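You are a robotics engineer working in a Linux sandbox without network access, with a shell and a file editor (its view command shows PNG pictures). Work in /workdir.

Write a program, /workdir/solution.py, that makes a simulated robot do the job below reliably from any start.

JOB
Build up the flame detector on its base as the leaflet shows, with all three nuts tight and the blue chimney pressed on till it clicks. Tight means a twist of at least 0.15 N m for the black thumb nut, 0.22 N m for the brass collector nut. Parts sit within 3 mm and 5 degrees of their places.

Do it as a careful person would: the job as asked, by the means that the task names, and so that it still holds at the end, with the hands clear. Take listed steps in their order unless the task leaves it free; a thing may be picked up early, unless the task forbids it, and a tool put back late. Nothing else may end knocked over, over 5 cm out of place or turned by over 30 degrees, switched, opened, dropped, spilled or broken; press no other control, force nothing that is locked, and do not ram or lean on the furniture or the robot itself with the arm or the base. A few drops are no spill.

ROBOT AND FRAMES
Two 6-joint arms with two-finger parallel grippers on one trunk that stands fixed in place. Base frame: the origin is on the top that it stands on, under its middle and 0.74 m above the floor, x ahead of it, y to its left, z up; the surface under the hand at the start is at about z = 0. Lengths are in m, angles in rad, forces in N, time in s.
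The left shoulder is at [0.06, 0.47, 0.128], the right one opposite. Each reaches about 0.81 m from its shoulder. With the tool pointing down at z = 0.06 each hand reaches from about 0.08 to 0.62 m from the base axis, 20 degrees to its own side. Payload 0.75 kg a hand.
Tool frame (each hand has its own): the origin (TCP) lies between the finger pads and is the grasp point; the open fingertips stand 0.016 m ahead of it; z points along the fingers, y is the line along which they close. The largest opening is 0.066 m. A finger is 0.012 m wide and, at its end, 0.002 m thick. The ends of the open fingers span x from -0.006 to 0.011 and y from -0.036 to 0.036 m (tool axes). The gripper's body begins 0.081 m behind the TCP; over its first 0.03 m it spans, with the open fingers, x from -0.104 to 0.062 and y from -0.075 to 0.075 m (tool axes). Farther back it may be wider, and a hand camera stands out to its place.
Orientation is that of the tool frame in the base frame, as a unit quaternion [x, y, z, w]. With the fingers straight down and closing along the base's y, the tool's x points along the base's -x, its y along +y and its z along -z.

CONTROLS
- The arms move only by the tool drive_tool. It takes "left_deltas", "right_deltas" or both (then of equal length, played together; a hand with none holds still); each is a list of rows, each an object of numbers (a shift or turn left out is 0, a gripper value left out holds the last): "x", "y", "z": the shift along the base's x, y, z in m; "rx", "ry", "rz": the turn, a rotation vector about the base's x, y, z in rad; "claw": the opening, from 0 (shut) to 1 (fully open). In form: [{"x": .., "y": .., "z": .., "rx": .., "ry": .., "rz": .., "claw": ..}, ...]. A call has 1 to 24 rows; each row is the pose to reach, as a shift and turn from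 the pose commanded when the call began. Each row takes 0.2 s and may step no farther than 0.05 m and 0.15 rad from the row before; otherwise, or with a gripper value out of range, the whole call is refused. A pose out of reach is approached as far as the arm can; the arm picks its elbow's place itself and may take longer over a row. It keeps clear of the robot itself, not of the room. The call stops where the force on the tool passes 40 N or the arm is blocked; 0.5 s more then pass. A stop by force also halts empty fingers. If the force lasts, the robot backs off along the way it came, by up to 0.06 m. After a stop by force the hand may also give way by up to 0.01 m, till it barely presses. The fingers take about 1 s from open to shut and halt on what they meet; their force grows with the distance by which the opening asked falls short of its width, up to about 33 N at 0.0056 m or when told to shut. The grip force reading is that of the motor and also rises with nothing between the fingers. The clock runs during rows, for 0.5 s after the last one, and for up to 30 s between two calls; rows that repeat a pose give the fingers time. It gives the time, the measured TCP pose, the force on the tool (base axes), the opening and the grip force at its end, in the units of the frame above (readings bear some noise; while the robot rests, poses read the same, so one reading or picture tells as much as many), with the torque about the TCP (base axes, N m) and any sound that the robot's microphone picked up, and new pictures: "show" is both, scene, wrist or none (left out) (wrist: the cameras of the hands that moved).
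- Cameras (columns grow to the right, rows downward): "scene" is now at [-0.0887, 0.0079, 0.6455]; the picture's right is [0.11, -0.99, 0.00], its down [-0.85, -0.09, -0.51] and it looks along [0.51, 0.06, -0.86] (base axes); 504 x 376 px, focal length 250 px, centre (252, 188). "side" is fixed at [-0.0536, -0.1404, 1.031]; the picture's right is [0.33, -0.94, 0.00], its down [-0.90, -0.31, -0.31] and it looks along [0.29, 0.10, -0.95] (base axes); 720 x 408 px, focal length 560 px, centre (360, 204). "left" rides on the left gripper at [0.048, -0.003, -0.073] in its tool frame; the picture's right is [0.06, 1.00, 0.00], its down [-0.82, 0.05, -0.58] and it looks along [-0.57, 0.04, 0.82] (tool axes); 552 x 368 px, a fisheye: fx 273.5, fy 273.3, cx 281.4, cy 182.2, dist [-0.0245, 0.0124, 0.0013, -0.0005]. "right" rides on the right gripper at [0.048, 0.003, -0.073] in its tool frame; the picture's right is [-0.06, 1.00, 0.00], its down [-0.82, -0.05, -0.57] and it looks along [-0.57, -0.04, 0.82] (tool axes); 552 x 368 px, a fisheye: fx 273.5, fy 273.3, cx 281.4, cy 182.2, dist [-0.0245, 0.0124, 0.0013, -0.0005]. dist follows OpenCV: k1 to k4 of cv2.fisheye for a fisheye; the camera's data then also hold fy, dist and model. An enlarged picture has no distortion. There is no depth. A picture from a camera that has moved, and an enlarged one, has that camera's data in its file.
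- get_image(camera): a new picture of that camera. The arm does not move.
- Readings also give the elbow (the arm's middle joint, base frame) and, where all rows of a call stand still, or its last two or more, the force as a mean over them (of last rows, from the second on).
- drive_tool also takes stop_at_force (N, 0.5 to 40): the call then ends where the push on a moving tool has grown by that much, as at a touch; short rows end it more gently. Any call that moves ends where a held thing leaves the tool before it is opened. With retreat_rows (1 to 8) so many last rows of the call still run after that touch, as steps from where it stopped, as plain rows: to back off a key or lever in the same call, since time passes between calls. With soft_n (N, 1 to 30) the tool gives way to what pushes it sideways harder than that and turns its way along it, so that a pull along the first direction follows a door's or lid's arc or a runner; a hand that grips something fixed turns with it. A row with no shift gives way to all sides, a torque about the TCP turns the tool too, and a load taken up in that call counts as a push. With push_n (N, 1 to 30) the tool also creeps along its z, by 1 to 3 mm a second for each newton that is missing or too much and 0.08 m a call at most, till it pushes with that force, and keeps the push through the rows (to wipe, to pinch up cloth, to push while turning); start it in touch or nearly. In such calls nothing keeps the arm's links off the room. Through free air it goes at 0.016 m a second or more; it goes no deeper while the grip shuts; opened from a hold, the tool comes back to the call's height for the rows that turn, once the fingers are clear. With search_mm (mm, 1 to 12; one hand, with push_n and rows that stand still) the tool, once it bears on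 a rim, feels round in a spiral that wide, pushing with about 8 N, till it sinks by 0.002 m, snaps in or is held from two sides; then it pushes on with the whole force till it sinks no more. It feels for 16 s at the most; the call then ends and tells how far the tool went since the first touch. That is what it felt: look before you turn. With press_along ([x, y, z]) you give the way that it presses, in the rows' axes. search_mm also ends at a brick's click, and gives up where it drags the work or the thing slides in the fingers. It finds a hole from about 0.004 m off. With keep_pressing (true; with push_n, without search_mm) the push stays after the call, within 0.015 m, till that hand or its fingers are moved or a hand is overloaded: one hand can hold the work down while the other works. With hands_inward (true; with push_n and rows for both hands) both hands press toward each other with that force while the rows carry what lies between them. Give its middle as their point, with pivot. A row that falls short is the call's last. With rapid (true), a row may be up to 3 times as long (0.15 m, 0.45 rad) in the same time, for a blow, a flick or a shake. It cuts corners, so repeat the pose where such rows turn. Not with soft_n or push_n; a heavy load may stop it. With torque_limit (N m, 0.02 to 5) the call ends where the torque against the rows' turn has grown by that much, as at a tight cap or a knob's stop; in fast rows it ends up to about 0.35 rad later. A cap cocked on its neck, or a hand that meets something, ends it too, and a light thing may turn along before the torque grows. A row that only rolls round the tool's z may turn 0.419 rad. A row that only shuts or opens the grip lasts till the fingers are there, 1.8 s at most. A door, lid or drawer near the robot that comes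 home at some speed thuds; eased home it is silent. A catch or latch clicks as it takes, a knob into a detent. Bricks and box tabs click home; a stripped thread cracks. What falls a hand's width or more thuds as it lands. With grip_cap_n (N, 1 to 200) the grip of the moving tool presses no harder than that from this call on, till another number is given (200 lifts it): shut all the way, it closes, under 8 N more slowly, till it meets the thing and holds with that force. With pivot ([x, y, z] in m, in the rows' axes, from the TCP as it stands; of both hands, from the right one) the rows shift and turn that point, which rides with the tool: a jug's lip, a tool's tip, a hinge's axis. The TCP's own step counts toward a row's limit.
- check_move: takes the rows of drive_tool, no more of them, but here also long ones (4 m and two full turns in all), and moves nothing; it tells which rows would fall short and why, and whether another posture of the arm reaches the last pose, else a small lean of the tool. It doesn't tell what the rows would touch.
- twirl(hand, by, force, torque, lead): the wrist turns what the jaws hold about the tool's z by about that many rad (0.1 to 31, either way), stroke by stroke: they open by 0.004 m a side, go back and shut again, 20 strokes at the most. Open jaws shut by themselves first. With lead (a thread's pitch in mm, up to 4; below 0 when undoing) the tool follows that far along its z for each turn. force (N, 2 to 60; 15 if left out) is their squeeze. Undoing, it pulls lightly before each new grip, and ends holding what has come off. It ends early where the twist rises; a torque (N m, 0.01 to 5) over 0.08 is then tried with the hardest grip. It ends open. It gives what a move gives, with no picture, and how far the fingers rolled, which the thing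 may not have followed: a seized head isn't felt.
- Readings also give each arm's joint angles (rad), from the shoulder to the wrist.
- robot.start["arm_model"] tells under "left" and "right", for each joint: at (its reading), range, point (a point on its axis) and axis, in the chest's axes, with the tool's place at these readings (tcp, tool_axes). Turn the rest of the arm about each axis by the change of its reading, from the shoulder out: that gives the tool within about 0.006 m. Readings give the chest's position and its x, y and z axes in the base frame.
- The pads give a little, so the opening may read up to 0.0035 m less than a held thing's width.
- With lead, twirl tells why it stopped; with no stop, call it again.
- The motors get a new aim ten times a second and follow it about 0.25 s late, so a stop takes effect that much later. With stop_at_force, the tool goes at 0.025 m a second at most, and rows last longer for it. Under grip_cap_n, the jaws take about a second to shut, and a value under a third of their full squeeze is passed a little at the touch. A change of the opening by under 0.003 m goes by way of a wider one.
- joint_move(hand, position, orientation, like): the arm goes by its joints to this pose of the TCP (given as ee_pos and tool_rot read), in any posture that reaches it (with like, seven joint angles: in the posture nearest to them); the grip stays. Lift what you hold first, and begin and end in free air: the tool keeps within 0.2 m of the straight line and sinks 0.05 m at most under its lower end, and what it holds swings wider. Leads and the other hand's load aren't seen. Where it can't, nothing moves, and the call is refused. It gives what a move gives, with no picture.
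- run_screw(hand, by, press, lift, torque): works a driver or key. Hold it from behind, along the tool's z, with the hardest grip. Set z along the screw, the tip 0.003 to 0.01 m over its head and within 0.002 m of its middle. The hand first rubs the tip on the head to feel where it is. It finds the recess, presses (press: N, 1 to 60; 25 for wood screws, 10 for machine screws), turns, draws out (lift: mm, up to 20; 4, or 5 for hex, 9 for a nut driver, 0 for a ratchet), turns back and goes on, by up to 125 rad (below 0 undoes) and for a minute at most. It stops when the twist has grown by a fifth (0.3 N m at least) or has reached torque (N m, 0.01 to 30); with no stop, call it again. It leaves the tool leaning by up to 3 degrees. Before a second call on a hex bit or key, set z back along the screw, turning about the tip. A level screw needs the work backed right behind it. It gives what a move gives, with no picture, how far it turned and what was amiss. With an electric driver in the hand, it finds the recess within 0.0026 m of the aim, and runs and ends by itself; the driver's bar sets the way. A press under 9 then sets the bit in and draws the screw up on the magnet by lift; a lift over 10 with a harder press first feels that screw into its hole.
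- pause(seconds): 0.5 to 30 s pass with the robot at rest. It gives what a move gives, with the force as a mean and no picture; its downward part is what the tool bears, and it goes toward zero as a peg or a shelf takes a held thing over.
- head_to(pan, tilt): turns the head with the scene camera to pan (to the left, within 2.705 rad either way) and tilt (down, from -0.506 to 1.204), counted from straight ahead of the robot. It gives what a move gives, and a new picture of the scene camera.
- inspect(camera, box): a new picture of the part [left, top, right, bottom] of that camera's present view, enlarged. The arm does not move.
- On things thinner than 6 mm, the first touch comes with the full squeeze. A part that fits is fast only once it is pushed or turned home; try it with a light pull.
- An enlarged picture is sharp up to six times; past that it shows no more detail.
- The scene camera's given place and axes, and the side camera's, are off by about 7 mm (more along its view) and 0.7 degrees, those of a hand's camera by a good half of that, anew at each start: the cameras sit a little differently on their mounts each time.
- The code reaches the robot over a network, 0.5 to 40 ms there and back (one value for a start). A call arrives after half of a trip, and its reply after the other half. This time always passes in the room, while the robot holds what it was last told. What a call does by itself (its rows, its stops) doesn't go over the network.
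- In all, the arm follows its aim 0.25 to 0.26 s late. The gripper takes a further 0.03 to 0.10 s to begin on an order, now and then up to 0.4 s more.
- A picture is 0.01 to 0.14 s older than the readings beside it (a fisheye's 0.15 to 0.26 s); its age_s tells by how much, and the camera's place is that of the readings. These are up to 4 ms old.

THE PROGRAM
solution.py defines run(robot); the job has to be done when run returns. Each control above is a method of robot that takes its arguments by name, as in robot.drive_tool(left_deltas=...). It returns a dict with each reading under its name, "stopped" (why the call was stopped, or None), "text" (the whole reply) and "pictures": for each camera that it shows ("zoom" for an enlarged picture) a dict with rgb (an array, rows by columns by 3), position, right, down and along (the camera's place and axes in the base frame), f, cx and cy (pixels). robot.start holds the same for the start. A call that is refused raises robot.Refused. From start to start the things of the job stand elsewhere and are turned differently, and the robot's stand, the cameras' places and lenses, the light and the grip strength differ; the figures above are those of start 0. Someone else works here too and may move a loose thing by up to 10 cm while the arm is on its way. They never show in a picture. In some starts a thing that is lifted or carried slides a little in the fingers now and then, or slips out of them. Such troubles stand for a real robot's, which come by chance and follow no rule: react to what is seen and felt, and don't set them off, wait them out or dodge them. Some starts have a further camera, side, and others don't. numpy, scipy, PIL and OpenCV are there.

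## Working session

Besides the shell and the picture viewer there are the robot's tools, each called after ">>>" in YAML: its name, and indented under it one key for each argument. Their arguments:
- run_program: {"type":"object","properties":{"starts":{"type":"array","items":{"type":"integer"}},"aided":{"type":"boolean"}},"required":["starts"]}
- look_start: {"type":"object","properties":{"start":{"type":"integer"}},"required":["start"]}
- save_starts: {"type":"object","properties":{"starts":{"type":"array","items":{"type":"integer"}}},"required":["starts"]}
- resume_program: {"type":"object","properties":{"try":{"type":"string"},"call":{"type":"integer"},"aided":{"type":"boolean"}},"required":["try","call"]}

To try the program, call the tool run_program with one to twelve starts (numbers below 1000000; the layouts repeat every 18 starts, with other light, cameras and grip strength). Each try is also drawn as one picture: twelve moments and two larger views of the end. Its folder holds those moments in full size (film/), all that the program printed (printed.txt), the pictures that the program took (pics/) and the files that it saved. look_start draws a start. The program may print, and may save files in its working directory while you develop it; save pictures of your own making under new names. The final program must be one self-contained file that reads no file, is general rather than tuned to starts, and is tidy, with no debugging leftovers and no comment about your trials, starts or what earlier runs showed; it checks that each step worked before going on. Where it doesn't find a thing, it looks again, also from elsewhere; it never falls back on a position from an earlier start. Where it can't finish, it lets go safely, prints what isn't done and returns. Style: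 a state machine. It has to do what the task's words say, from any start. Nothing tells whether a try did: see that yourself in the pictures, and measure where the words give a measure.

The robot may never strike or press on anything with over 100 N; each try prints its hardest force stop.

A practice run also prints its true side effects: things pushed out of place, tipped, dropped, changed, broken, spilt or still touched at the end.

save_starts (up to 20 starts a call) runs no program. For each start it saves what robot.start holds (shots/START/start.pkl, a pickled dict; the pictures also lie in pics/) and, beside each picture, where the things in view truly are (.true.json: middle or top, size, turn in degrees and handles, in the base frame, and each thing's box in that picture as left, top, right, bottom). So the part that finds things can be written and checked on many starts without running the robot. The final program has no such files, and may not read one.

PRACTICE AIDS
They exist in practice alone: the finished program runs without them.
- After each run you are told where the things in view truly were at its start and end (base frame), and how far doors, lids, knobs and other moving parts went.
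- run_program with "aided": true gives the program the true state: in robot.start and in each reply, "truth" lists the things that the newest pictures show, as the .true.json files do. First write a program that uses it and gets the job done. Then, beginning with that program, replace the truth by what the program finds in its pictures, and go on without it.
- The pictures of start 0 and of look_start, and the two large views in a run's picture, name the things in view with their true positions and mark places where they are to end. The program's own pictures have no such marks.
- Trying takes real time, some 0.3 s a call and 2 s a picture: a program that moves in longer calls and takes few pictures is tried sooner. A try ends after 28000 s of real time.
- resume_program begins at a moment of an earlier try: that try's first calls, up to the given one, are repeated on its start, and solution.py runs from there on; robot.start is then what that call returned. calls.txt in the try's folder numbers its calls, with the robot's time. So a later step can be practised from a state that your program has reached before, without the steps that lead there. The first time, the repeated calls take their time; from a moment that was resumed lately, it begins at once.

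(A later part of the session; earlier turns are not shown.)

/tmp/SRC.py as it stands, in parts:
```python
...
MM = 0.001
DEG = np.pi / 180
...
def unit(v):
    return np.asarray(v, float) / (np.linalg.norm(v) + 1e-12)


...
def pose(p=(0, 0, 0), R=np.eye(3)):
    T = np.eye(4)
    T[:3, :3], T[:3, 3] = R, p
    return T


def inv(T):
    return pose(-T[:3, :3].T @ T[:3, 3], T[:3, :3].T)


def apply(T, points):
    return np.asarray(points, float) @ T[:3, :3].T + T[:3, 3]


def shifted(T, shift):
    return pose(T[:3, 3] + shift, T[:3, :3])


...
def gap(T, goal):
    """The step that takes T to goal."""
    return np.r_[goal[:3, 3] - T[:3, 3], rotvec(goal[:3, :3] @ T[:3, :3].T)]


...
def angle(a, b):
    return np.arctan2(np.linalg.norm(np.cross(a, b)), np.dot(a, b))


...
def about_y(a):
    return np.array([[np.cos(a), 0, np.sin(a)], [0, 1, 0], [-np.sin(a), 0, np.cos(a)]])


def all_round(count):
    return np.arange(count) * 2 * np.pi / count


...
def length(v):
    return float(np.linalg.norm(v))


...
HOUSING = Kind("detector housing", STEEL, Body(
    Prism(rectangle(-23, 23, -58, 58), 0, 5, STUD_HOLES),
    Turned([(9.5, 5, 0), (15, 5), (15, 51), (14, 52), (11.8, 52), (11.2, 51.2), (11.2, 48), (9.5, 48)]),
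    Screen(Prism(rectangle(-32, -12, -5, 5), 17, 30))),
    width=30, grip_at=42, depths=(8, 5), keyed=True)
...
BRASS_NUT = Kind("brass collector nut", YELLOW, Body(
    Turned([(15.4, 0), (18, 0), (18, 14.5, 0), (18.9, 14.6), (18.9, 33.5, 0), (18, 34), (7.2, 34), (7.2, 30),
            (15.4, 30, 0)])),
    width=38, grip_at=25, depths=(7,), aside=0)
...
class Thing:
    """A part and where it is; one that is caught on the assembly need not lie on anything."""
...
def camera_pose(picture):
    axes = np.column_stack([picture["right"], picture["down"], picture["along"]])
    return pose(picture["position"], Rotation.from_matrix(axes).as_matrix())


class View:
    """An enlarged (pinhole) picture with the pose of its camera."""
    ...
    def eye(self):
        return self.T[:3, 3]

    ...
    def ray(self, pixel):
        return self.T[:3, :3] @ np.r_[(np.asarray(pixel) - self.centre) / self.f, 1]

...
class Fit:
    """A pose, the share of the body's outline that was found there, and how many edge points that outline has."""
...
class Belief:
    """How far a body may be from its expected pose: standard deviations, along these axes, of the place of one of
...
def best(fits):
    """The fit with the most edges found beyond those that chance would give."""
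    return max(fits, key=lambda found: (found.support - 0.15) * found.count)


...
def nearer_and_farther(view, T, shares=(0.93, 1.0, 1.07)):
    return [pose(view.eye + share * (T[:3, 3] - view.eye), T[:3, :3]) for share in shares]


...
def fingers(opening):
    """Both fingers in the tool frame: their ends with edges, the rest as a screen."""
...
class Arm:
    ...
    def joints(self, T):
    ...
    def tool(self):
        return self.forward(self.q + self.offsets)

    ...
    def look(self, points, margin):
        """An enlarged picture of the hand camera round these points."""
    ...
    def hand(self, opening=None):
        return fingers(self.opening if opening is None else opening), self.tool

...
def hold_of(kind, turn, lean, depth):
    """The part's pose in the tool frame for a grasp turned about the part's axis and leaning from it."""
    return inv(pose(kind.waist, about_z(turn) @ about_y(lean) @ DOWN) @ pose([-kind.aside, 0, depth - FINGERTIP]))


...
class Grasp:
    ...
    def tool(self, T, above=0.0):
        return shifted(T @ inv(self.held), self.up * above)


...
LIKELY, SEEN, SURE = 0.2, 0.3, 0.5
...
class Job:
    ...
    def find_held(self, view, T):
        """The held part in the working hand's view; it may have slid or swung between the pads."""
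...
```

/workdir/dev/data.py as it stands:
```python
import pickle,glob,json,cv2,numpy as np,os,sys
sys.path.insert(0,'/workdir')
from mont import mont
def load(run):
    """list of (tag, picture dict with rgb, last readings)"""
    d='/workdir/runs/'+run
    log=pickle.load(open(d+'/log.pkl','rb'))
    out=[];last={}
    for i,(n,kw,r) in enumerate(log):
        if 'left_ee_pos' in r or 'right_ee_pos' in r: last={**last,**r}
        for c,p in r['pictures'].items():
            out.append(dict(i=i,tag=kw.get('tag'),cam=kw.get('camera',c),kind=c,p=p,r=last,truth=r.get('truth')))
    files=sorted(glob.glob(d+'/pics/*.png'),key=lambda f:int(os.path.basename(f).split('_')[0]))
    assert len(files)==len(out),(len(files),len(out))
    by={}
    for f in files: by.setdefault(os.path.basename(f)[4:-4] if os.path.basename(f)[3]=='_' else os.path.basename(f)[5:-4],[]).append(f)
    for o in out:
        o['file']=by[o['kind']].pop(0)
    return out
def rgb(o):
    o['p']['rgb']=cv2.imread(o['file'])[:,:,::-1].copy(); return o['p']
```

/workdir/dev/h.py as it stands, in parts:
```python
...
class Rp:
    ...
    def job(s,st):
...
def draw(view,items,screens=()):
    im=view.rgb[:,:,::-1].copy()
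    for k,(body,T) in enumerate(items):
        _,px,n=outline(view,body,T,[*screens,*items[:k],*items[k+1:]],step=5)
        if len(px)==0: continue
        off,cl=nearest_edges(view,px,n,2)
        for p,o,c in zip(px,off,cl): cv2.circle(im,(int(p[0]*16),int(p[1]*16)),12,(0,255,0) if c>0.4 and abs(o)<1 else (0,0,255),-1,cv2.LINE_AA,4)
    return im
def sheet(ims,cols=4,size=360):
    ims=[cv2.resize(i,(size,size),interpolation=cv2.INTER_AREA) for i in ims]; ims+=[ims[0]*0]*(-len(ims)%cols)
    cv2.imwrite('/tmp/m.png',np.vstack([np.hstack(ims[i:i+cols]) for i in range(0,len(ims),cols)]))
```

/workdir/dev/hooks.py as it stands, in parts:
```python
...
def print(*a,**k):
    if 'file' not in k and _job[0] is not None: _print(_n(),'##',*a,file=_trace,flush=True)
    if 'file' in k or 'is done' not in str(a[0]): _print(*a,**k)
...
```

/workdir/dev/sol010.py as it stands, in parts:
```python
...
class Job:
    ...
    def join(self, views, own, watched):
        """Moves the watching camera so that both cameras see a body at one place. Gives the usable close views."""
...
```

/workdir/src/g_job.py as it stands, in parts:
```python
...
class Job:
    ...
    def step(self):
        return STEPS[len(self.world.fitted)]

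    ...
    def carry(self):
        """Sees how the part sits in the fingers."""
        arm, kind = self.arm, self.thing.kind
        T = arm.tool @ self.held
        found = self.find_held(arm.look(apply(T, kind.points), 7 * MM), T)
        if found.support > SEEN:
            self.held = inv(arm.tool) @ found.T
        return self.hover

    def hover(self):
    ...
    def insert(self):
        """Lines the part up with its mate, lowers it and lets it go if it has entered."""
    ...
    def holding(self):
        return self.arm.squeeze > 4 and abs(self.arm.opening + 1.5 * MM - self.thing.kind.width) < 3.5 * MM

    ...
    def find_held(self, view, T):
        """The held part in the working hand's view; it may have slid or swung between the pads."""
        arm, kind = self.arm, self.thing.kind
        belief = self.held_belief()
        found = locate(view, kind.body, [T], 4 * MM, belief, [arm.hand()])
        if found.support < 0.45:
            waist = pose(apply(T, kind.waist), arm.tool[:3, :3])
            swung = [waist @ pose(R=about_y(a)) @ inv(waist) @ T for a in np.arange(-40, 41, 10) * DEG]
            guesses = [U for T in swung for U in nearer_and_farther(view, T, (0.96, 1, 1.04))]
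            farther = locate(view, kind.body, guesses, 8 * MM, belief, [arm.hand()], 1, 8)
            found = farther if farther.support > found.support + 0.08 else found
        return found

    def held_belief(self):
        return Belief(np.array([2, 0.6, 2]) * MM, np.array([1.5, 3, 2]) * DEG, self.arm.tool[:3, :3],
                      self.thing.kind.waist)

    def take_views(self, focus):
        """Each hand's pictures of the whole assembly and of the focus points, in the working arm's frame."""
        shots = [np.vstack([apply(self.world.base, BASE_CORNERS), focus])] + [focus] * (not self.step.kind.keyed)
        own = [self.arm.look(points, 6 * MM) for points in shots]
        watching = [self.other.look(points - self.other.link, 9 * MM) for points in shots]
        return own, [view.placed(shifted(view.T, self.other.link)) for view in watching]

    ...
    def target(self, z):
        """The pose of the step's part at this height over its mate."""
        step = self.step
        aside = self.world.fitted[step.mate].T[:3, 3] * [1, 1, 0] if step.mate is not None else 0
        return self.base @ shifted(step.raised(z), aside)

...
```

```bash
cd /workdir; cat > dev/t_slid.py <<'E'
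exec(open('/workdir/dev/h.py').read())
import time,collections
np.set_printoptions(precision=1,suppress=True)
rng=np.random.default_rng(1); res=collections.defaultdict(list); t0=time.time()
for run in sys.argv[1:]:
    R=Rp(run); S=R.states
    for k,st in enumerate(S):
        if st['what']!='carry': continue
        j=R.job(st); arm,kind=j.arm,j.thing.kind; true=arm.tool@S[k+1]['held']
        view=arm.look(apply(arm.tool@j.held,kind.points),7*MM)
        for slid,sw in ((0,0),(7,0),(13,0),(9,15)):
            a=rng.uniform(-0.6,0.6); d=arm.tool[:3,:3]@np.array([np.sin(a),0,np.cos(a)])*slid*MM
            w=pose(apply(true,kind.waist),arm.tool[:3,:3]); T=shifted(w@pose(R=about_y(sw*DEG*rng.choice([-1,1])))@inv(w)@true,-d)
            f=j.find_held(view,T); e=length(apply(f.T,kind.middle)-apply(true,kind.middle))/MM; an=angle(f.T[:3,2],true[:3,2])/DEG
            res[kind.name,slid].append('ok' if e<3 and an<6 and f.support>SEEN else 'unseen' if f.support<=SEEN else 'WRONG%.0f/%.0f/%.2f'%(e,an,f.support))
for kn in dict.fromkeys(k[0] for k in res): print(kn[-9:],*['| %d: %d ok %s'%(s,res[kn,s].count('ok'),' '.join(r for r in res[kn,s] if r!='ok')) for s in (0,7,13,9)])
print('time',time.time()-t0)
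E
export OMP_NUM_THREADS=1; (timeout 560 python3 dev/t_slid.py 021_start103 020_start100 020_start101 > /tmp/a.txt 2>&1 &  timeout 560 python3 dev/t_slid.py 021_start107 020_start105 020_start108  > /tmp/b.txt 2>&1; wait); cat /tmp/a.txt /tmp/b.txt
```

```text
flame jet | 0: 3 ok  | 7: 2 ok WRONG3/1/0.53 | 13: 1 ok WRONG14/17/0.30 unseen | 9: 3 ok 
ed gasket | 0: 3 ok  | 7: 3 ok  | 13: 2 ok WRONG19/1/0.52 | 9: 3 ok 
r housing | 0: 4 ok  | 7: 4 ok  | 13: 2 ok WRONG10/3/0.31 WRONG5/10/0.37 | 9: 4 ok 
thumb nut | 0: 7 ok  | 7: 7 ok  | 13: 0 ok WRONG4/4/0.32 unseen WRONG14/1/0.39 WRONG4/4/0.35 WRONG5/5/0.31 unseen unseen | 9: 7 ok 
insulator | 0: 6 ok  | 7: 6 ok  | 13: 2 ok unseen unseen unseen unseen | 9: 6 ok 
ctor tube | 0: 3 ok  | 7: 3 ok  | 13: 1 ok WRONG7/10/0.37 unseen | 9: 2 ok WRONG7/6/0.34
ector nut | 0: 3 ok  | 7: 3 ok  | 13: 0 ok unseen unseen unseen | 9: 2 ok unseen
e chimney | 0: 3 ok  | 7: 3 ok  | 13: 1 ok unseen unseen | 9: 3 ok 
time 49.714735984802246
flame jet | 0: 3 ok  | 7: 3 ok  | 13: 1 ok unseen unseen | 9: 3 ok 
ed gasket | 0: 3 ok  | 7: 3 ok  | 13: 2 ok WRONG16/1/0.48 | 9: 3 ok 
r housing | 0: 3 ok  | 7: 3 ok  | 13: 1 ok WRONG4/8/0.45 WRONG6/9/0.42 | 9: 3 ok 
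thumb nut | 0: 6 ok  | 7: 6 ok  | 13: 1 ok WRONG6/6/0.31 unseen WRONG5/7/0.32 WRONG5/4/0.34 unseen | 9: 5 ok unseen
insulator | 0: 6 ok  | 7: 6 ok  | 13: 3 ok unseen WRONG3/2/0.33 unseen | 9: 6 ok 
ctor tube | 0: 3 ok  | 7: 3 ok  | 13: 1 ok unseen unseen | 9: 1 ok WRONG3/3/0.32 unseen
ector nut | 0: 3 ok  | 7: 3 ok  | 13: 0 ok unseen unseen unseen | 9: 3 ok 
e chimney | 0: 3 ok  | 7: 3 ok  | 13: 0 ok unseen unseen unseen | 9: 1 ok WRONG3/5/0.34 unseen
time 44.074633836746216
```

```bash
cd /workdir; python3 - <<'E'
import sys,re
sys.path.insert(0,'/workdir/dev'); from ed import *
sub('g_job.py','''        if found.support < 0.45:
            waist = pose(apply(T, kind.waist), arm.tool[:3, :3])''','''        if found.support < 0.55:
            waist = pose(apply(T, kind.waist), arm.tool[:3, :3])''')
sub('g_job.py','''            guesses = [U for T in swung for U in nearer_and_farther(view, T, (0.96, 1, 1.04))]
''','''            guesses = [shifted(U, slid * arm.tool[:3, 2]) for U in swung for slid in np.arange(-4, 17, 4) * MM]
''')
E
export OMP_NUM_THREADS=1; (timeout 560 python3 dev/t_slid.py 021_start103 020_start100 020_start101 020_start102 020_start104 021_start106 021_start109 > /tmp/a.txt 2>&1 &  timeout 560 python3 dev/t_slid.py 021_start107 020_start105 020_start108 020_start103 020_start106 020_start107 020_start109 > /tmp/b.txt 2>&1; wait); cat /tmp/a.txt /tmp/b.txt
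```

```text
flame jet | 0: 7 ok  | 7: 6 ok WRONG3/1/0.53 | 13: 7 ok  | 9: 7 ok 
ed gasket | 0: 7 ok  | 7: 7 ok  | 13: 7 ok  | 9: 7 ok 
r housing | 0: 8 ok  | 7: 8 ok  | 13: 8 ok  | 9: 8 ok 
thumb nut | 0: 15 ok  | 7: 15 ok  | 13: 15 ok  | 9: 15 ok 
insulator | 0: 14 ok  | 7: 14 ok  | 13: 14 ok  | 9: 14 ok 
ctor tube | 0: 7 ok  | 7: 7 ok  | 13: 7 ok  | 9: 7 ok 
ector nut | 0: 7 ok  | 7: 7 ok  | 13: 7 ok  | 9: 7 ok 
e chimney | 0: 9 ok  | 7: 9 ok  | 13: 9 ok  | 9: 9 ok 
time 155.44430422782898
flame jet | 0: 7 ok  | 7: 6 ok WRONG4/1/0.50 | 13: 7 ok  | 9: 6 ok WRONG3/1/0.51
ed gasket | 0: 7 ok  | 7: 7 ok  | 13: 7 ok  | 9: 7 ok 
r housing | 0: 7 ok  | 7: 7 ok  | 13: 7 ok  | 9: 7 ok 
thumb nut | 0: 17 ok  | 7: 17 ok  | 13: 17 ok  | 9: 17 ok 
insulator | 0: 14 ok  | 7: 14 ok  | 13: 14 ok  | 9: 14 ok 
ctor tube | 0: 7 ok  | 7: 7 ok  | 13: 7 ok  | 9: 7 ok 
ector nut | 0: 7 ok  | 7: 7 ok  | 13: 7 ok  | 9: 7 ok 
e chimney | 0: 13 ok  | 7: 13 ok  | 13: 13 ok  | 9: 13 ok 
time 161.318932056427
```

```bash
cd /workdir; cat > dev/sheet.py <<'E'
import cv2,numpy as np,sys,glob,os
run,a,b=sys.argv[1],int(sys.argv[2]),int(sys.argv[3]); step=int(sys.argv[4]) if len(sys.argv)>4 else 1; S=int(os.environ.get('S',240)); C=1920//S
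fs=sorted((int(os.path.basename(f).split('_')[0]),f) for f in glob.glob(f'/workdir/runs/{run}/pics/*_zoom.png')); ims=[]
for i,f in [x for x in fs if a<=x[0]<=b][::step]:
    im=cv2.resize(cv2.imread(f),(S,S),interpolation=cv2.INTER_AREA); cv2.putText(im,str(i),(4,18),0,0.6,(0,255,255),2); ims.append(im)
ims+=[ims[0]*0]*(-len(ims)%C); cv2.imwrite('/tmp/m.png',np.vstack([np.hstack(ims[i:i+C]) for i in range(0,len(ims),C)])); print(len(ims))
E
python3 dev/sheet.py 022_start119 100 175
```

```text
32
```

View /tmp/m.png

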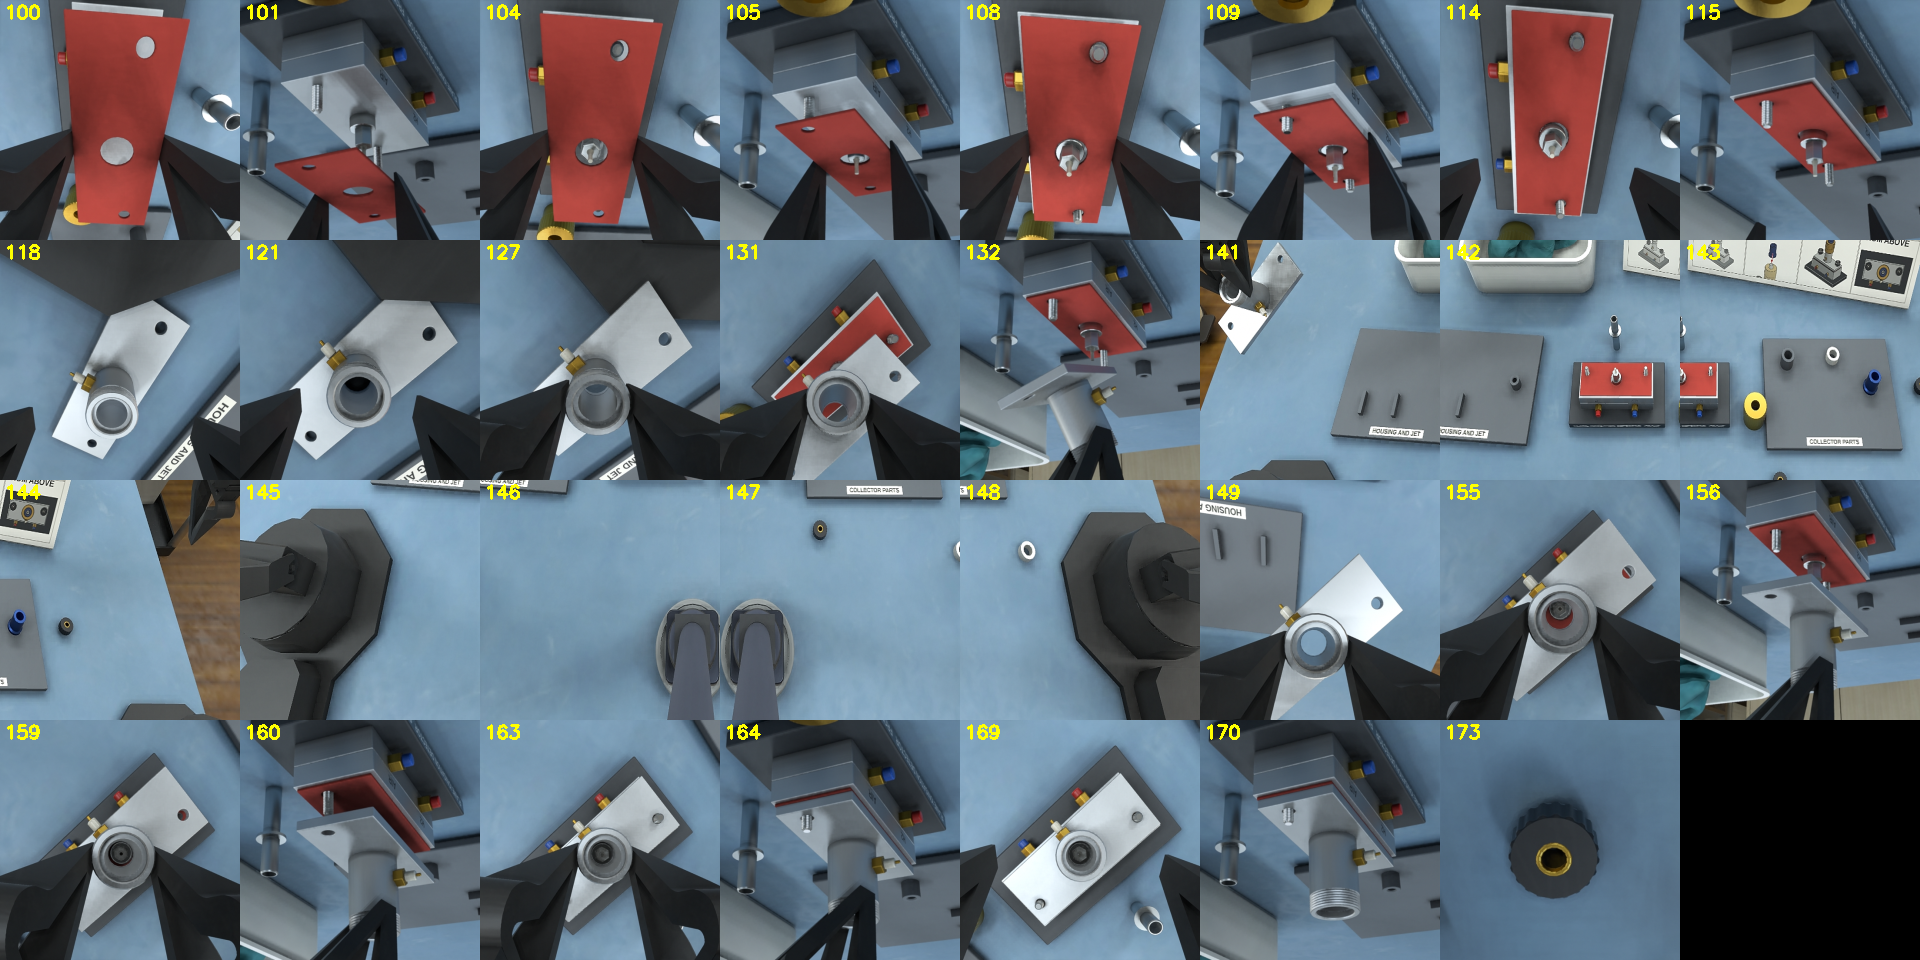

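```bash
cd /workdir; cat > dev/t_case.py <<'E'
exec(open('/workdir/dev/h.py').read())
import json
np.set_printoptions(precision=1,suppress=True)
R=Rp('020_start100'); ims=[]
def vw(run,i):
    p=json.load(open(f'/workdir/runs/{run}/pics/{i}_zoom.json')); p['rgb']=cv2.imread(f'/workdir/runs/{run}/pics/{i}_zoom.png')[:,:,::-1].copy(); return View(p,camera_pose(p))
_loc=locate; L=[]
def locate(*a,**k): f=_loc(*a,**k); L.append(round(float(f.support),2)); return f
for run,kind,ids in (('022_start119',HOUSING,(127,131,149)),('022_start112',BRASS_NUT,(597,603,618,623,642))):
    j=R.job(R.states[5]); j.arm=arm=j.arms[0]; j.thing=Thing(kind,np.eye(4)); arm.opening=kind.width-1.3*MM; held=None
    for i in ids:
        v=vw(run,i); arm.offsets=np.zeros(6); arm.q=arm.joints(v.T@inv(arm.mount))
        if held is None:
            held=hold_of(kind,0,0,kind.depths[0])
            if kind.keyed:
                f=_loc(v,kind.body,[U for t in all_round(72) for l in (0,12,24,36) for U in nearer_and_farther(v,arm.tool@hold_of(kind,t,-l*DEG,kind.depths[0]))+nearer_and_farther(v,arm.tool@hold_of(kind,t,l*DEG,kind.depths[0]))],10*MM,Belief(5*MM,5*DEG),[arm.hand()],1,10); held=inv(arm.tool)@f.T; print('first',f.support)
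        L.clear(); f=j.find_held(v,arm.tool@held); h=inv(arm.tool)@f.T
        print(run,i,L,'%.2f'%f.support,'waist',apply(h,kind.waist)/MM,'from',apply(held,kind.waist)/MM,gap(held,h)[3:]/DEG); ims.append(draw(v,[(kind.body,f.T)],[arm.hand()]))
sheet(ims,4,440)
E
OMP_NUM_THREADS=1 timeout 300 python3 dev/t_case.py
```

```text
first 0.6330497705347408
022_start119 127 [0.63] 0.63 waist [ 1.6  1.7 12.3] from [ 1.6  1.7 12.3] [-0.  0. -0.]
022_start119 131 [0.43, 0.43] 0.43 waist [ 5.1  2.  16.5] from [ 1.6  1.7 12.3] [-0.1  1.1 -0.3]
022_start119 149 [0.33, 0.4] 0.33 waist [ 4.   1.6 14.3] from [ 1.6  1.7 12.3] [ 0.1 -5.9 -0.9]
022_start112 597 [0.09, 0.26] 0.26 waist [ 7.8  0.5 21. ] from [0. 0. 9.] [ 0.1 18.7 -0.1]
022_start112 603 [0.14, 0.76] 0.76 waist [12.1 -0.1 13.7] from [0. 0. 9.] [-0.8 23.   0.6]
022_start112 618 [0.08, 0.2] 0.20 waist [ 7.7  0.5 22.2] from [0. 0. 9.] [-1.1 15.   0.3]
022_start112 623 [0.09, 0.75] 0.75 waist [12.1 -0.1 13.6] from [0. 0. 9.] [-0.7 23.   0.6]
022_start112 642 [0.11, 0.23] 0.23 waist [ 9.3  0.4 26.3] from [0. 0. 9.] [ 0.3 29.3 -0.2]
```

View /tmp/m.png

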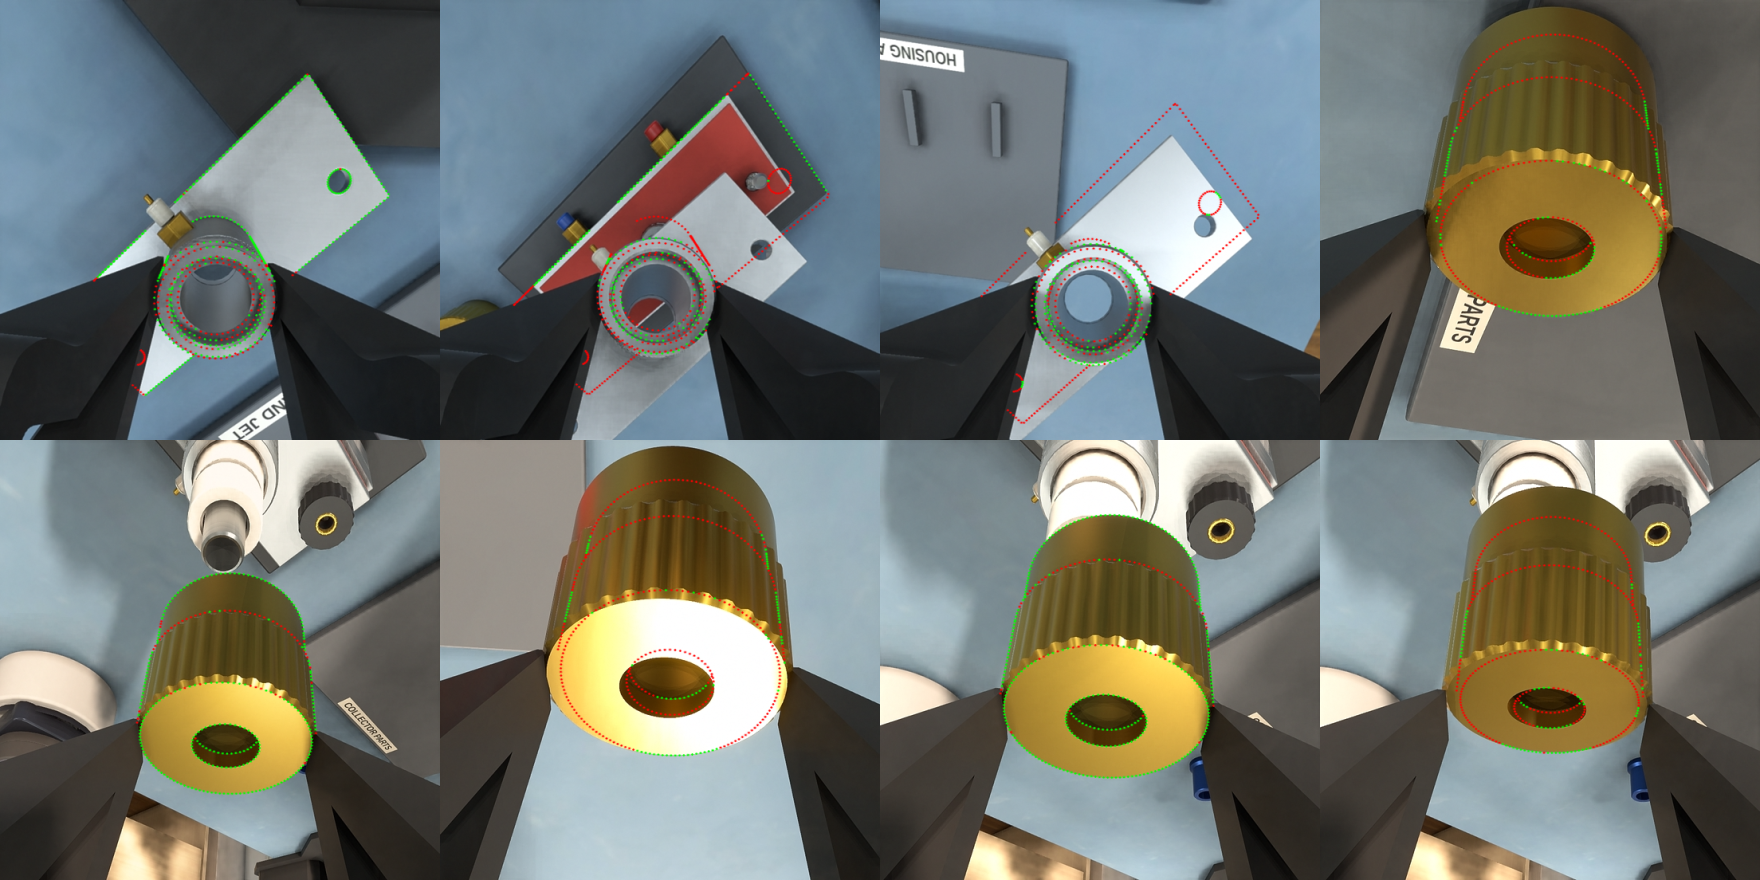

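```bash
cd /workdir; python3 - <<'E'
import sys,re
sys.path.insert(0,'/workdir/dev'); from ed import *
s=open('src/g_job.py').read()
a=s.index("        if found.support < 0.55:\n            waist"); b=s.index("    def held_belief")
s=s[:a]+'''        if found.support > 0.55:
            return found
        farther = Fit(T)
        for turns, shares, radius in ((np.arange(-40, 41, 5), np.arange(0.88, 1.17, 0.04), 15 * MM),
                                      (np.arange(-9, 10, 3), np.arange(0.96, 1.05, 0.02), 5 * MM)):
            waist = pose(apply(farther.T, kind.waist), arm.tool[:3, :3])
            swung = [waist @ pose(R=about_y(turn * DEG)) @ inv(waist) @ farther.T for turn in turns]
            guesses = [V for U in swung for V in nearer_and_farther(view, U, shares)]
            farther = best([farther, locate(view, kind.body, guesses, radius, belief, [arm.hand()], 1, 8)])
        return farther if farther.support > found.support + 0.08 else found

'''+s[b:]
open('src/g_job.py','w').write(s)
E
sed -i 's/a=rng.uniform(-0.6,0.6)/a=rng.uniform(-1.8,1.8)/; s/sw\*DEG\*rng.choice(\[-1,1\])/sw*DEG*rng.uniform(-2,2)/' dev/t_slid.py; sed -i 's/held=hold_of(kind,0,0,kind.depths\[0\])/held=hold_of(kind,0,-24*DEG,kind.depths[0])/' dev/t_case.py
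export OMP_NUM_THREADS=1; timeout 300 python3 dev/t_case.py;  (timeout 500 python3 dev/t_slid.py 021_start103 020_start100 020_start101 020_start102 020_start104  > /tmp/a.txt 2>&1 &  timeout 500 python3 dev/t_slid.py 021_start107 020_start105 020_start108 020_start103 020_start106 > /tmp/b.txt 2>&1; wait); cat /tmp/a.txt /tmp/b.txt
```

```text
first 0.6330497705347408
022_start119 127 [0.63] 0.63 waist [ 1.6  1.7 12.3] from [ 1.6  1.7 12.3] [-0.  0. -0.]
022_start119 131 [0.43, 0.55, 0.63] 0.63 waist [ 1.9  1.7 15.1] from [ 1.6  1.7 12.3] [ -0.5 -26.3  -0.1]
022_start119 149 [0.33, 0.59, 0.59] 0.59 waist [ 2.5  1.7 15.1] from [ 1.6  1.7 12.3] [ -0.5 -13.6   0.4]
022_start112 597 [0.16, 0.7, 0.7] 0.70 waist [12.  -0.1 13.6] from [0. 0. 9.] [-0.9 -1.   0.2]
022_start112 603 [0.15, 0.77, 0.77] 0.77 waist [12.1 -0.1 13.6] from [0. 0. 9.] [-0.9 -1.   0.3]
022_start112 618 [0.19, 0.77, 0.77] 0.77 waist [12.1 -0.2 13.5] from [0. 0. 9.] [-0.6 -1.1  0.8]
022_start112 623 [0.12, 0.77, 0.77] 0.77 waist [12.1 -0.1 13.6] from [0. 0. 9.] [-0.9 -1.1  0.2]
022_start112 642 [0.11, 0.72, 0.72] 0.72 waist [14.8 -0.1 15.8] from [0. 0. 9.] [-0.6  9.7  0.6]
flame jet | 0: 5 ok  | 7: 4 ok WRONG3/1/0.54 | 13: 4 ok WRONG6/2/0.40 | 9: 5 ok 
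ed gasket | 0: 5 ok  | 7: 5 ok  | 13: 5 ok  | 9: 5 ok 
r housing | 0: 6 ok  | 7: 6 ok  | 13: 6 ok  | 9: 6 ok 
thumb nut | 0: 11 ok  | 7: 11 ok  | 13: 11 ok  | 9: 11 ok 
insulator | 0: 10 ok  | 7: 10 ok  | 13: 10 ok  | 9: 10 ok 
ctor tube | 0: 5 ok  | 7: 5 ok  | 13: 5 ok  | 9: 5 ok 
ector nut | 0: 5 ok  | 7: 4 ok WRONG9/32/0.37 | 13: 4 ok WRONG10/43/0.41 | 9: 5 ok 
e chimney | 0: 5 ok  | 7: 5 ok  | 13: 5 ok  | 9: 5 ok 
time 230.40404438972473
flame jet | 0: 5 ok  | 7: 4 ok WRONG3/1/0.51 | 13: 4 ok WRONG3/1/0.51 | 9: 4 ok WRONG3/1/0.51
ed gasket | 0: 5 ok  | 7: 5 ok  | 13: 5 ok  | 9: 5 ok 
r housing | 0: 5 ok  | 7: 5 ok  | 13: 5 ok  | 9: 5 ok 
thumb nut | 0: 11 ok  | 7: 11 ok  | 13: 11 ok  | 9: 11 ok 
insulator | 0: 10 ok  | 7: 10 ok  | 13: 10 ok  | 9: 10 ok 
ctor tube | 0: 5 ok  | 7: 5 ok  | 13: 5 ok  | 9: 4 ok WRONG4/6/0.31
ector nut | 0: 5 ok  | 7: 5 ok  | 13: 5 ok  | 9: 5 ok 
e chimney | 0: 11 ok  | 7: 11 ok  | 13: 11 ok  | 9: 11 ok 
time 260.3549826145172
```

View /tmp/m.png

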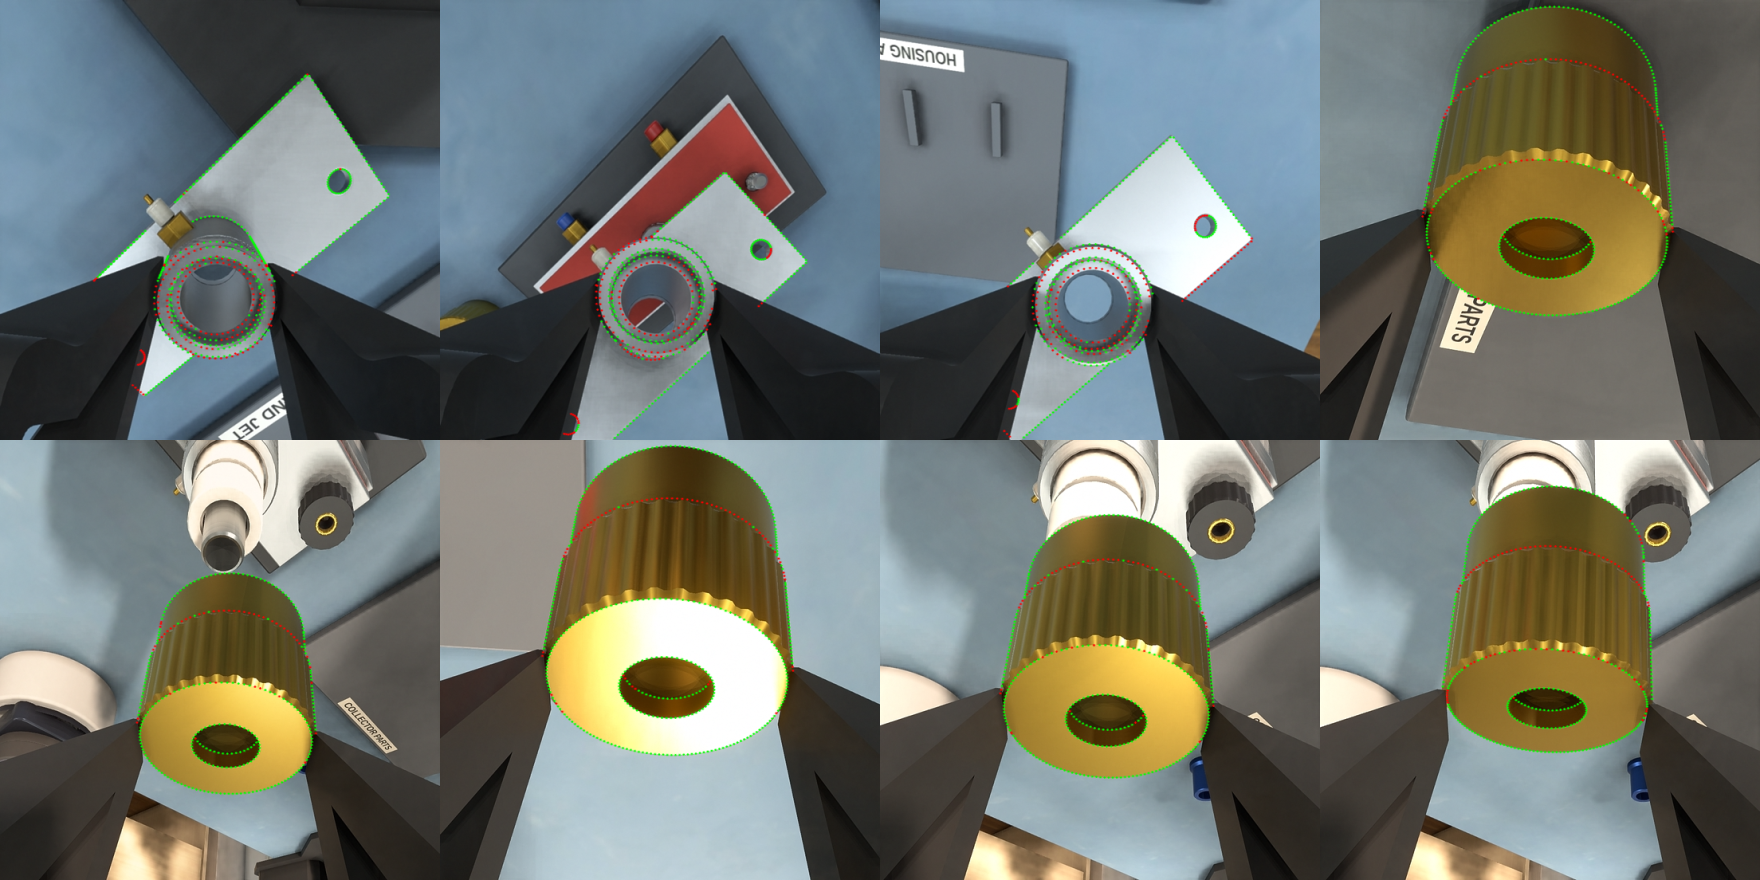

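```bash
cd /workdir; python3 - <<'E'
import sys,re
sys.path.insert(0,'/workdir/dev'); from ed import *
s=open('src/g_job.py').read()
a=s.index("        belief = self.held_belief()\n        found = locate(view, kind.body, [T], 4 * MM"); b=s.index("    def held_belief")
s=s[:a]+'''
        def sought(near, turns, shares, radius):
            waist = pose(apply(near, kind.waist), arm.tool[:3, :3])
            swung = [waist @ pose(R=about_y(turn * DEG)) @ inv(waist) @ near for turn in turns]
            guesses = [V for U in swung for V in nearer_and_farther(view, U, shares)]
            return locate(view, kind.body, guesses, radius, self.held_belief(), [arm.hand()], 1)
        found = locate(view, kind.body, [T], 4 * MM, self.held_belief(), [arm.hand()])
        if found.support > 0.55:
            return found
        farther = best(sought(T, turns, np.arange(0.88, 1.17, 0.04), 15 * MM)
                       for turns in np.arange(-35, 36, 5).reshape(5, 3))
        farther = best([farther, sought(farther.T, range(-9, 10, 3), np.arange(0.96, 1.05, 0.02), 5 * MM)])
        return farther if farther.support > found.support + 0.08 else found

'''+s[b:]
open('src/g_job.py','w').write(s)
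E
cat > dev/t_case2.py <<'E'
exec(open('/workdir/dev/h.py').read())
import json
np.set_printoptions(precision=1,suppress=True)
def vw(run,i):
    p=json.load(open(f'/workdir/runs/{run}/pics/{i}_zoom.json')); p['rgb']=cv2.imread(f'/workdir/runs/{run}/pics/{i}_zoom.png')[:,:,::-1].copy(); return View(p,camera_pose(p))
R=Rp('020_start100'); j=R.job(R.states[5]); arm=j.arms[0]; kind=BRASS_NUT
for i in (589,592,597):
    v=vw('022_start112',i); G=[]
    for d in np.arange(0.07,0.2,0.005):
        m=v.eye+unit(v.ray(v.size/2))*d; G.append(pose(m-kind.middle))
    f=locate(v,kind.body,G,0.03,Belief(0.01,0.1),(),1,10); tool=v.T@inv(arm.mount)
    print(i,'%.2f'%f.support,'nut',apply(f.T,kind.middle)/MM,'axis',f.T[:2,2]/DEG,'tool',tool[:3,3]/MM,tool[:3,2].round(2).tolist(),'waist in tool',apply(inv(tool)@f.T,kind.waist)/MM,'q',arm.joints(tool).round(2).tolist())
E
export OMP_NUM_THREADS=1; timeout 300 python3 dev/t_case2.py; timeout 300 python3 dev/t_case.py;  (timeout 500 python3 dev/t_slid.py 021_start103 020_start100 020_start101 020_start102 020_start104  > /tmp/a.txt 2>&1 &  timeout 500 python3 dev/t_slid.py 021_start107 020_start105 020_start108 020_start103  > /tmp/b.txt 2>&1; wait); cat /tmp/a.txt /tmp/b.txt
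```

```text
589 0.72 nut [ 188.2 -138.7   30.8] axis [-2.3 -0.8] tool [ 185.  -123.    86.6] [0.09, -0.25, -0.96] waist in tool [-2.8 -2.  50.3] q [-1.38, 0.98, 0.66, 0.04, 1.24, -0.01]
592 0.69 nut [ 186.1 -138.5   31. ] axis [-2.1 -0.7] tool [ 185.6 -143.9   74. ] [0.14, -0.38, -0.91] waist in tool [18.9  0.1 30. ] q [-1.39, 0.96, 0.78, 0.08, 0.99, -0.1]
597 0.69 nut [ 186.5 -135.1   33.8] axis [-3.2 -0.8] tool [ 187.  -140.9   58.9] [0.14, -0.37, -0.92] waist in tool [12.  -0.1 13.6] q [-1.39, 0.97, 0.8, 0.08, 0.98, -0.1]
first 0.6330497705347408
022_start119 127 [0.63] 0.63 waist [ 1.6  1.7 12.3] from [ 1.6  1.7 12.3] [-0.  0. -0.]
022_start119 131 [0.43, 0.55, 0.4, 0.44, 0.33, 0.32, 0.63] 0.63 waist [ 1.9  1.7 15.1] from [ 1.6  1.7 12.3] [ -0.5 -26.3  -0.1]
022_start119 149 [0.33, 0.36, 0.59, 0.35, 0.21, 0.14, 0.59] 0.59 waist [ 2.5  1.7 15.1] from [ 1.6  1.7 12.3] [ -0.5 -13.6   0.4]
022_start112 597 [0.16, 0.16, 0.7, 0.69, 0.7, 0.23, 0.7] 0.70 waist [12.  -0.1 13.6] from [0. 0. 9.] [-0.9 -1.   0.4]
022_start112 603 [0.15, 0.17, 0.77, 0.77, 0.77, 0.23, 0.77] 0.77 waist [12.1 -0.1 13.6] from [0. 0. 9.] [-0.9 -1.   0.3]
022_start112 618 [0.19, 0.15, 0.77, 0.77, 0.77, 0.18, 0.77] 0.77 waist [12.1 -0.2 13.5] from [0. 0. 9.] [-0.5 -1.1  1. ]
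022_start112 623 [0.12, 0.16, 0.77, 0.77, 0.77, 0.19, 0.77] 0.77 waist [12.1 -0.1 13.6] from [0. 0. 9.] [-0.9 -1.  -0. ]
022_start112 642 [0.11, 0.13, 0.14, 0.32, 0.72, 0.25, 0.72] 0.72 waist [14.8 -0.1 15.8] from [0. 0. 9.] [-0.6  9.7  0.6]
flame jet | 0: 5 ok  | 7: 4 ok WRONG3/1/0.54 | 13: 3 ok WRONG3/1/0.54 WRONG9/3/0.39 | 9: 5 ok 
ed gasket | 0: 5 ok  | 7: 5 ok  | 13: 5 ok  | 9: 5 ok 
r housing | 0: 6 ok  | 7: 6 ok  | 13: 6 ok  | 9: 6 ok 
thumb nut | 0: 11 ok  | 7: 11 ok  | 13: 11 ok  | 9: 11 ok 
insulator | 0: 10 ok  | 7: 10 ok  | 13: 10 ok  | 9: 10 ok 
ctor tube | 0: 5 ok  | 7: 5 ok  | 13: 4 ok WRONG11/10/0.34 | 9: 5 ok 
ector nut | 0: 5 ok  | 7: 5 ok  | 13: 5 ok  | 9: 5 ok 
e chimney | 0: 5 ok  | 7: 5 ok  | 13: 5 ok  | 9: 5 ok 
time 298.8509752750397
flame jet | 0: 4 ok  | 7: 4 ok  | 13: 4 ok  | 9: 3 ok WRONG4/1/0.51
ed gasket | 0: 4 ok  | 7: 4 ok  | 13: 4 ok  | 9: 4 ok 
r housing | 0: 4 ok  | 7: 4 ok  | 13: 4 ok  | 9: 4 ok 
thumb nut | 0: 9 ok  | 7: 9 ok  | 13: 9 ok  | 9: 9 ok 
insulator | 0: 8 ok  | 7: 8 ok  | 13: 8 ok  | 9: 8 ok 
ctor tube | 0: 4 ok  | 7: 4 ok  | 13: 4 ok  | 9: 4 ok 
ector nut | 0: 4 ok  | 7: 4 ok  | 13: 4 ok  | 9: 4 ok 
e chimney | 0: 6 ok  | 7: 6 ok  | 13: 6 ok  | 9: 6 ok 
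time 252.75058150291443
```

```bash
cd /workdir; python3 - <<'E'
import sys,re
sys.path.insert(0,'/workdir/dev'); from ed import *
sub('g_job.py','''        """Sees how the part sits in the fingers."""''','''        """Sees how the part sits in the fingers. If that cannot be made out time and again, it is taken up afresh."""''')
sub('g_job.py','''kind.points), 7 * MM), T)
        if found.support > SEEN:
            self.held = inv(arm.tool) @ found.T
        return self.hover
''','''kind.points), 9 * MM), T)
        if found.support > SEEN:
            self.held = inv(arm.tool) @ found.T
        return self.hover if found.support > SEEN or not self.tries else self.set_down
''')
E
cat > dev/t_far.py <<'E'
exec(open('/workdir/dev/h.py').read())
import time
np.set_printoptions(precision=1,suppress=True)
_loc=locate; L=[]
def locate(*a,**k): f=_loc(*a,**k); L.append(f); return f
n=m=0
for run in sys.argv[1:]:
    R=Rp(run); S=R.states
    for k,st in enumerate(S):
        if st['what']!='observe_held': continue
        j=R.job(st); arm,kind=j.arm,j.thing.kind
        if not j.holding(): continue
        T=arm.tool@j.held; own,w=j.take_views(np.vstack([apply(T, kind.points), j.target(j.step.entry - 4 * MM)[:3, 3]]))
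        L.clear(); f=j.find_held(own[-1],T); n+=1; m+=len(L)>1
        if f is not L[0]:
            true=arm.tool@S[k+1]['held']; e=lambda f:'%.1f/%.0f'%(length(apply(f.T,kind.middle)-apply(true,kind.middle))/MM,angle(f.T[:3,2],true[:3,2])/DEG)
            print(run,st['i'],kind.name,'%.2f>%.2f'%(L[0].support,f.support),e(L[0]),e(f),flush=True)
print(n,m)
E
export OMP_NUM_THREADS=1; (timeout 550 python3 dev/t_far.py 021_start103 020_start100 020_start101 020_start102 020_start104 021_start106 021_start109 > /tmp/a.txt 2>&1 &  timeout 550 python3 dev/t_far.py 021_start107 020_start105 020_start108 020_start103 020_start106 020_start107 020_start109 > /tmp/b.txt 2>&1; wait); cat /tmp/a.txt /tmp/b.txt; python3 dev/sheet.py 022_start114 470 560
```

```text
020_start101 108 detector housing 0.28>0.66 10.0/25 0.0/0
217 50
224 45
56
```

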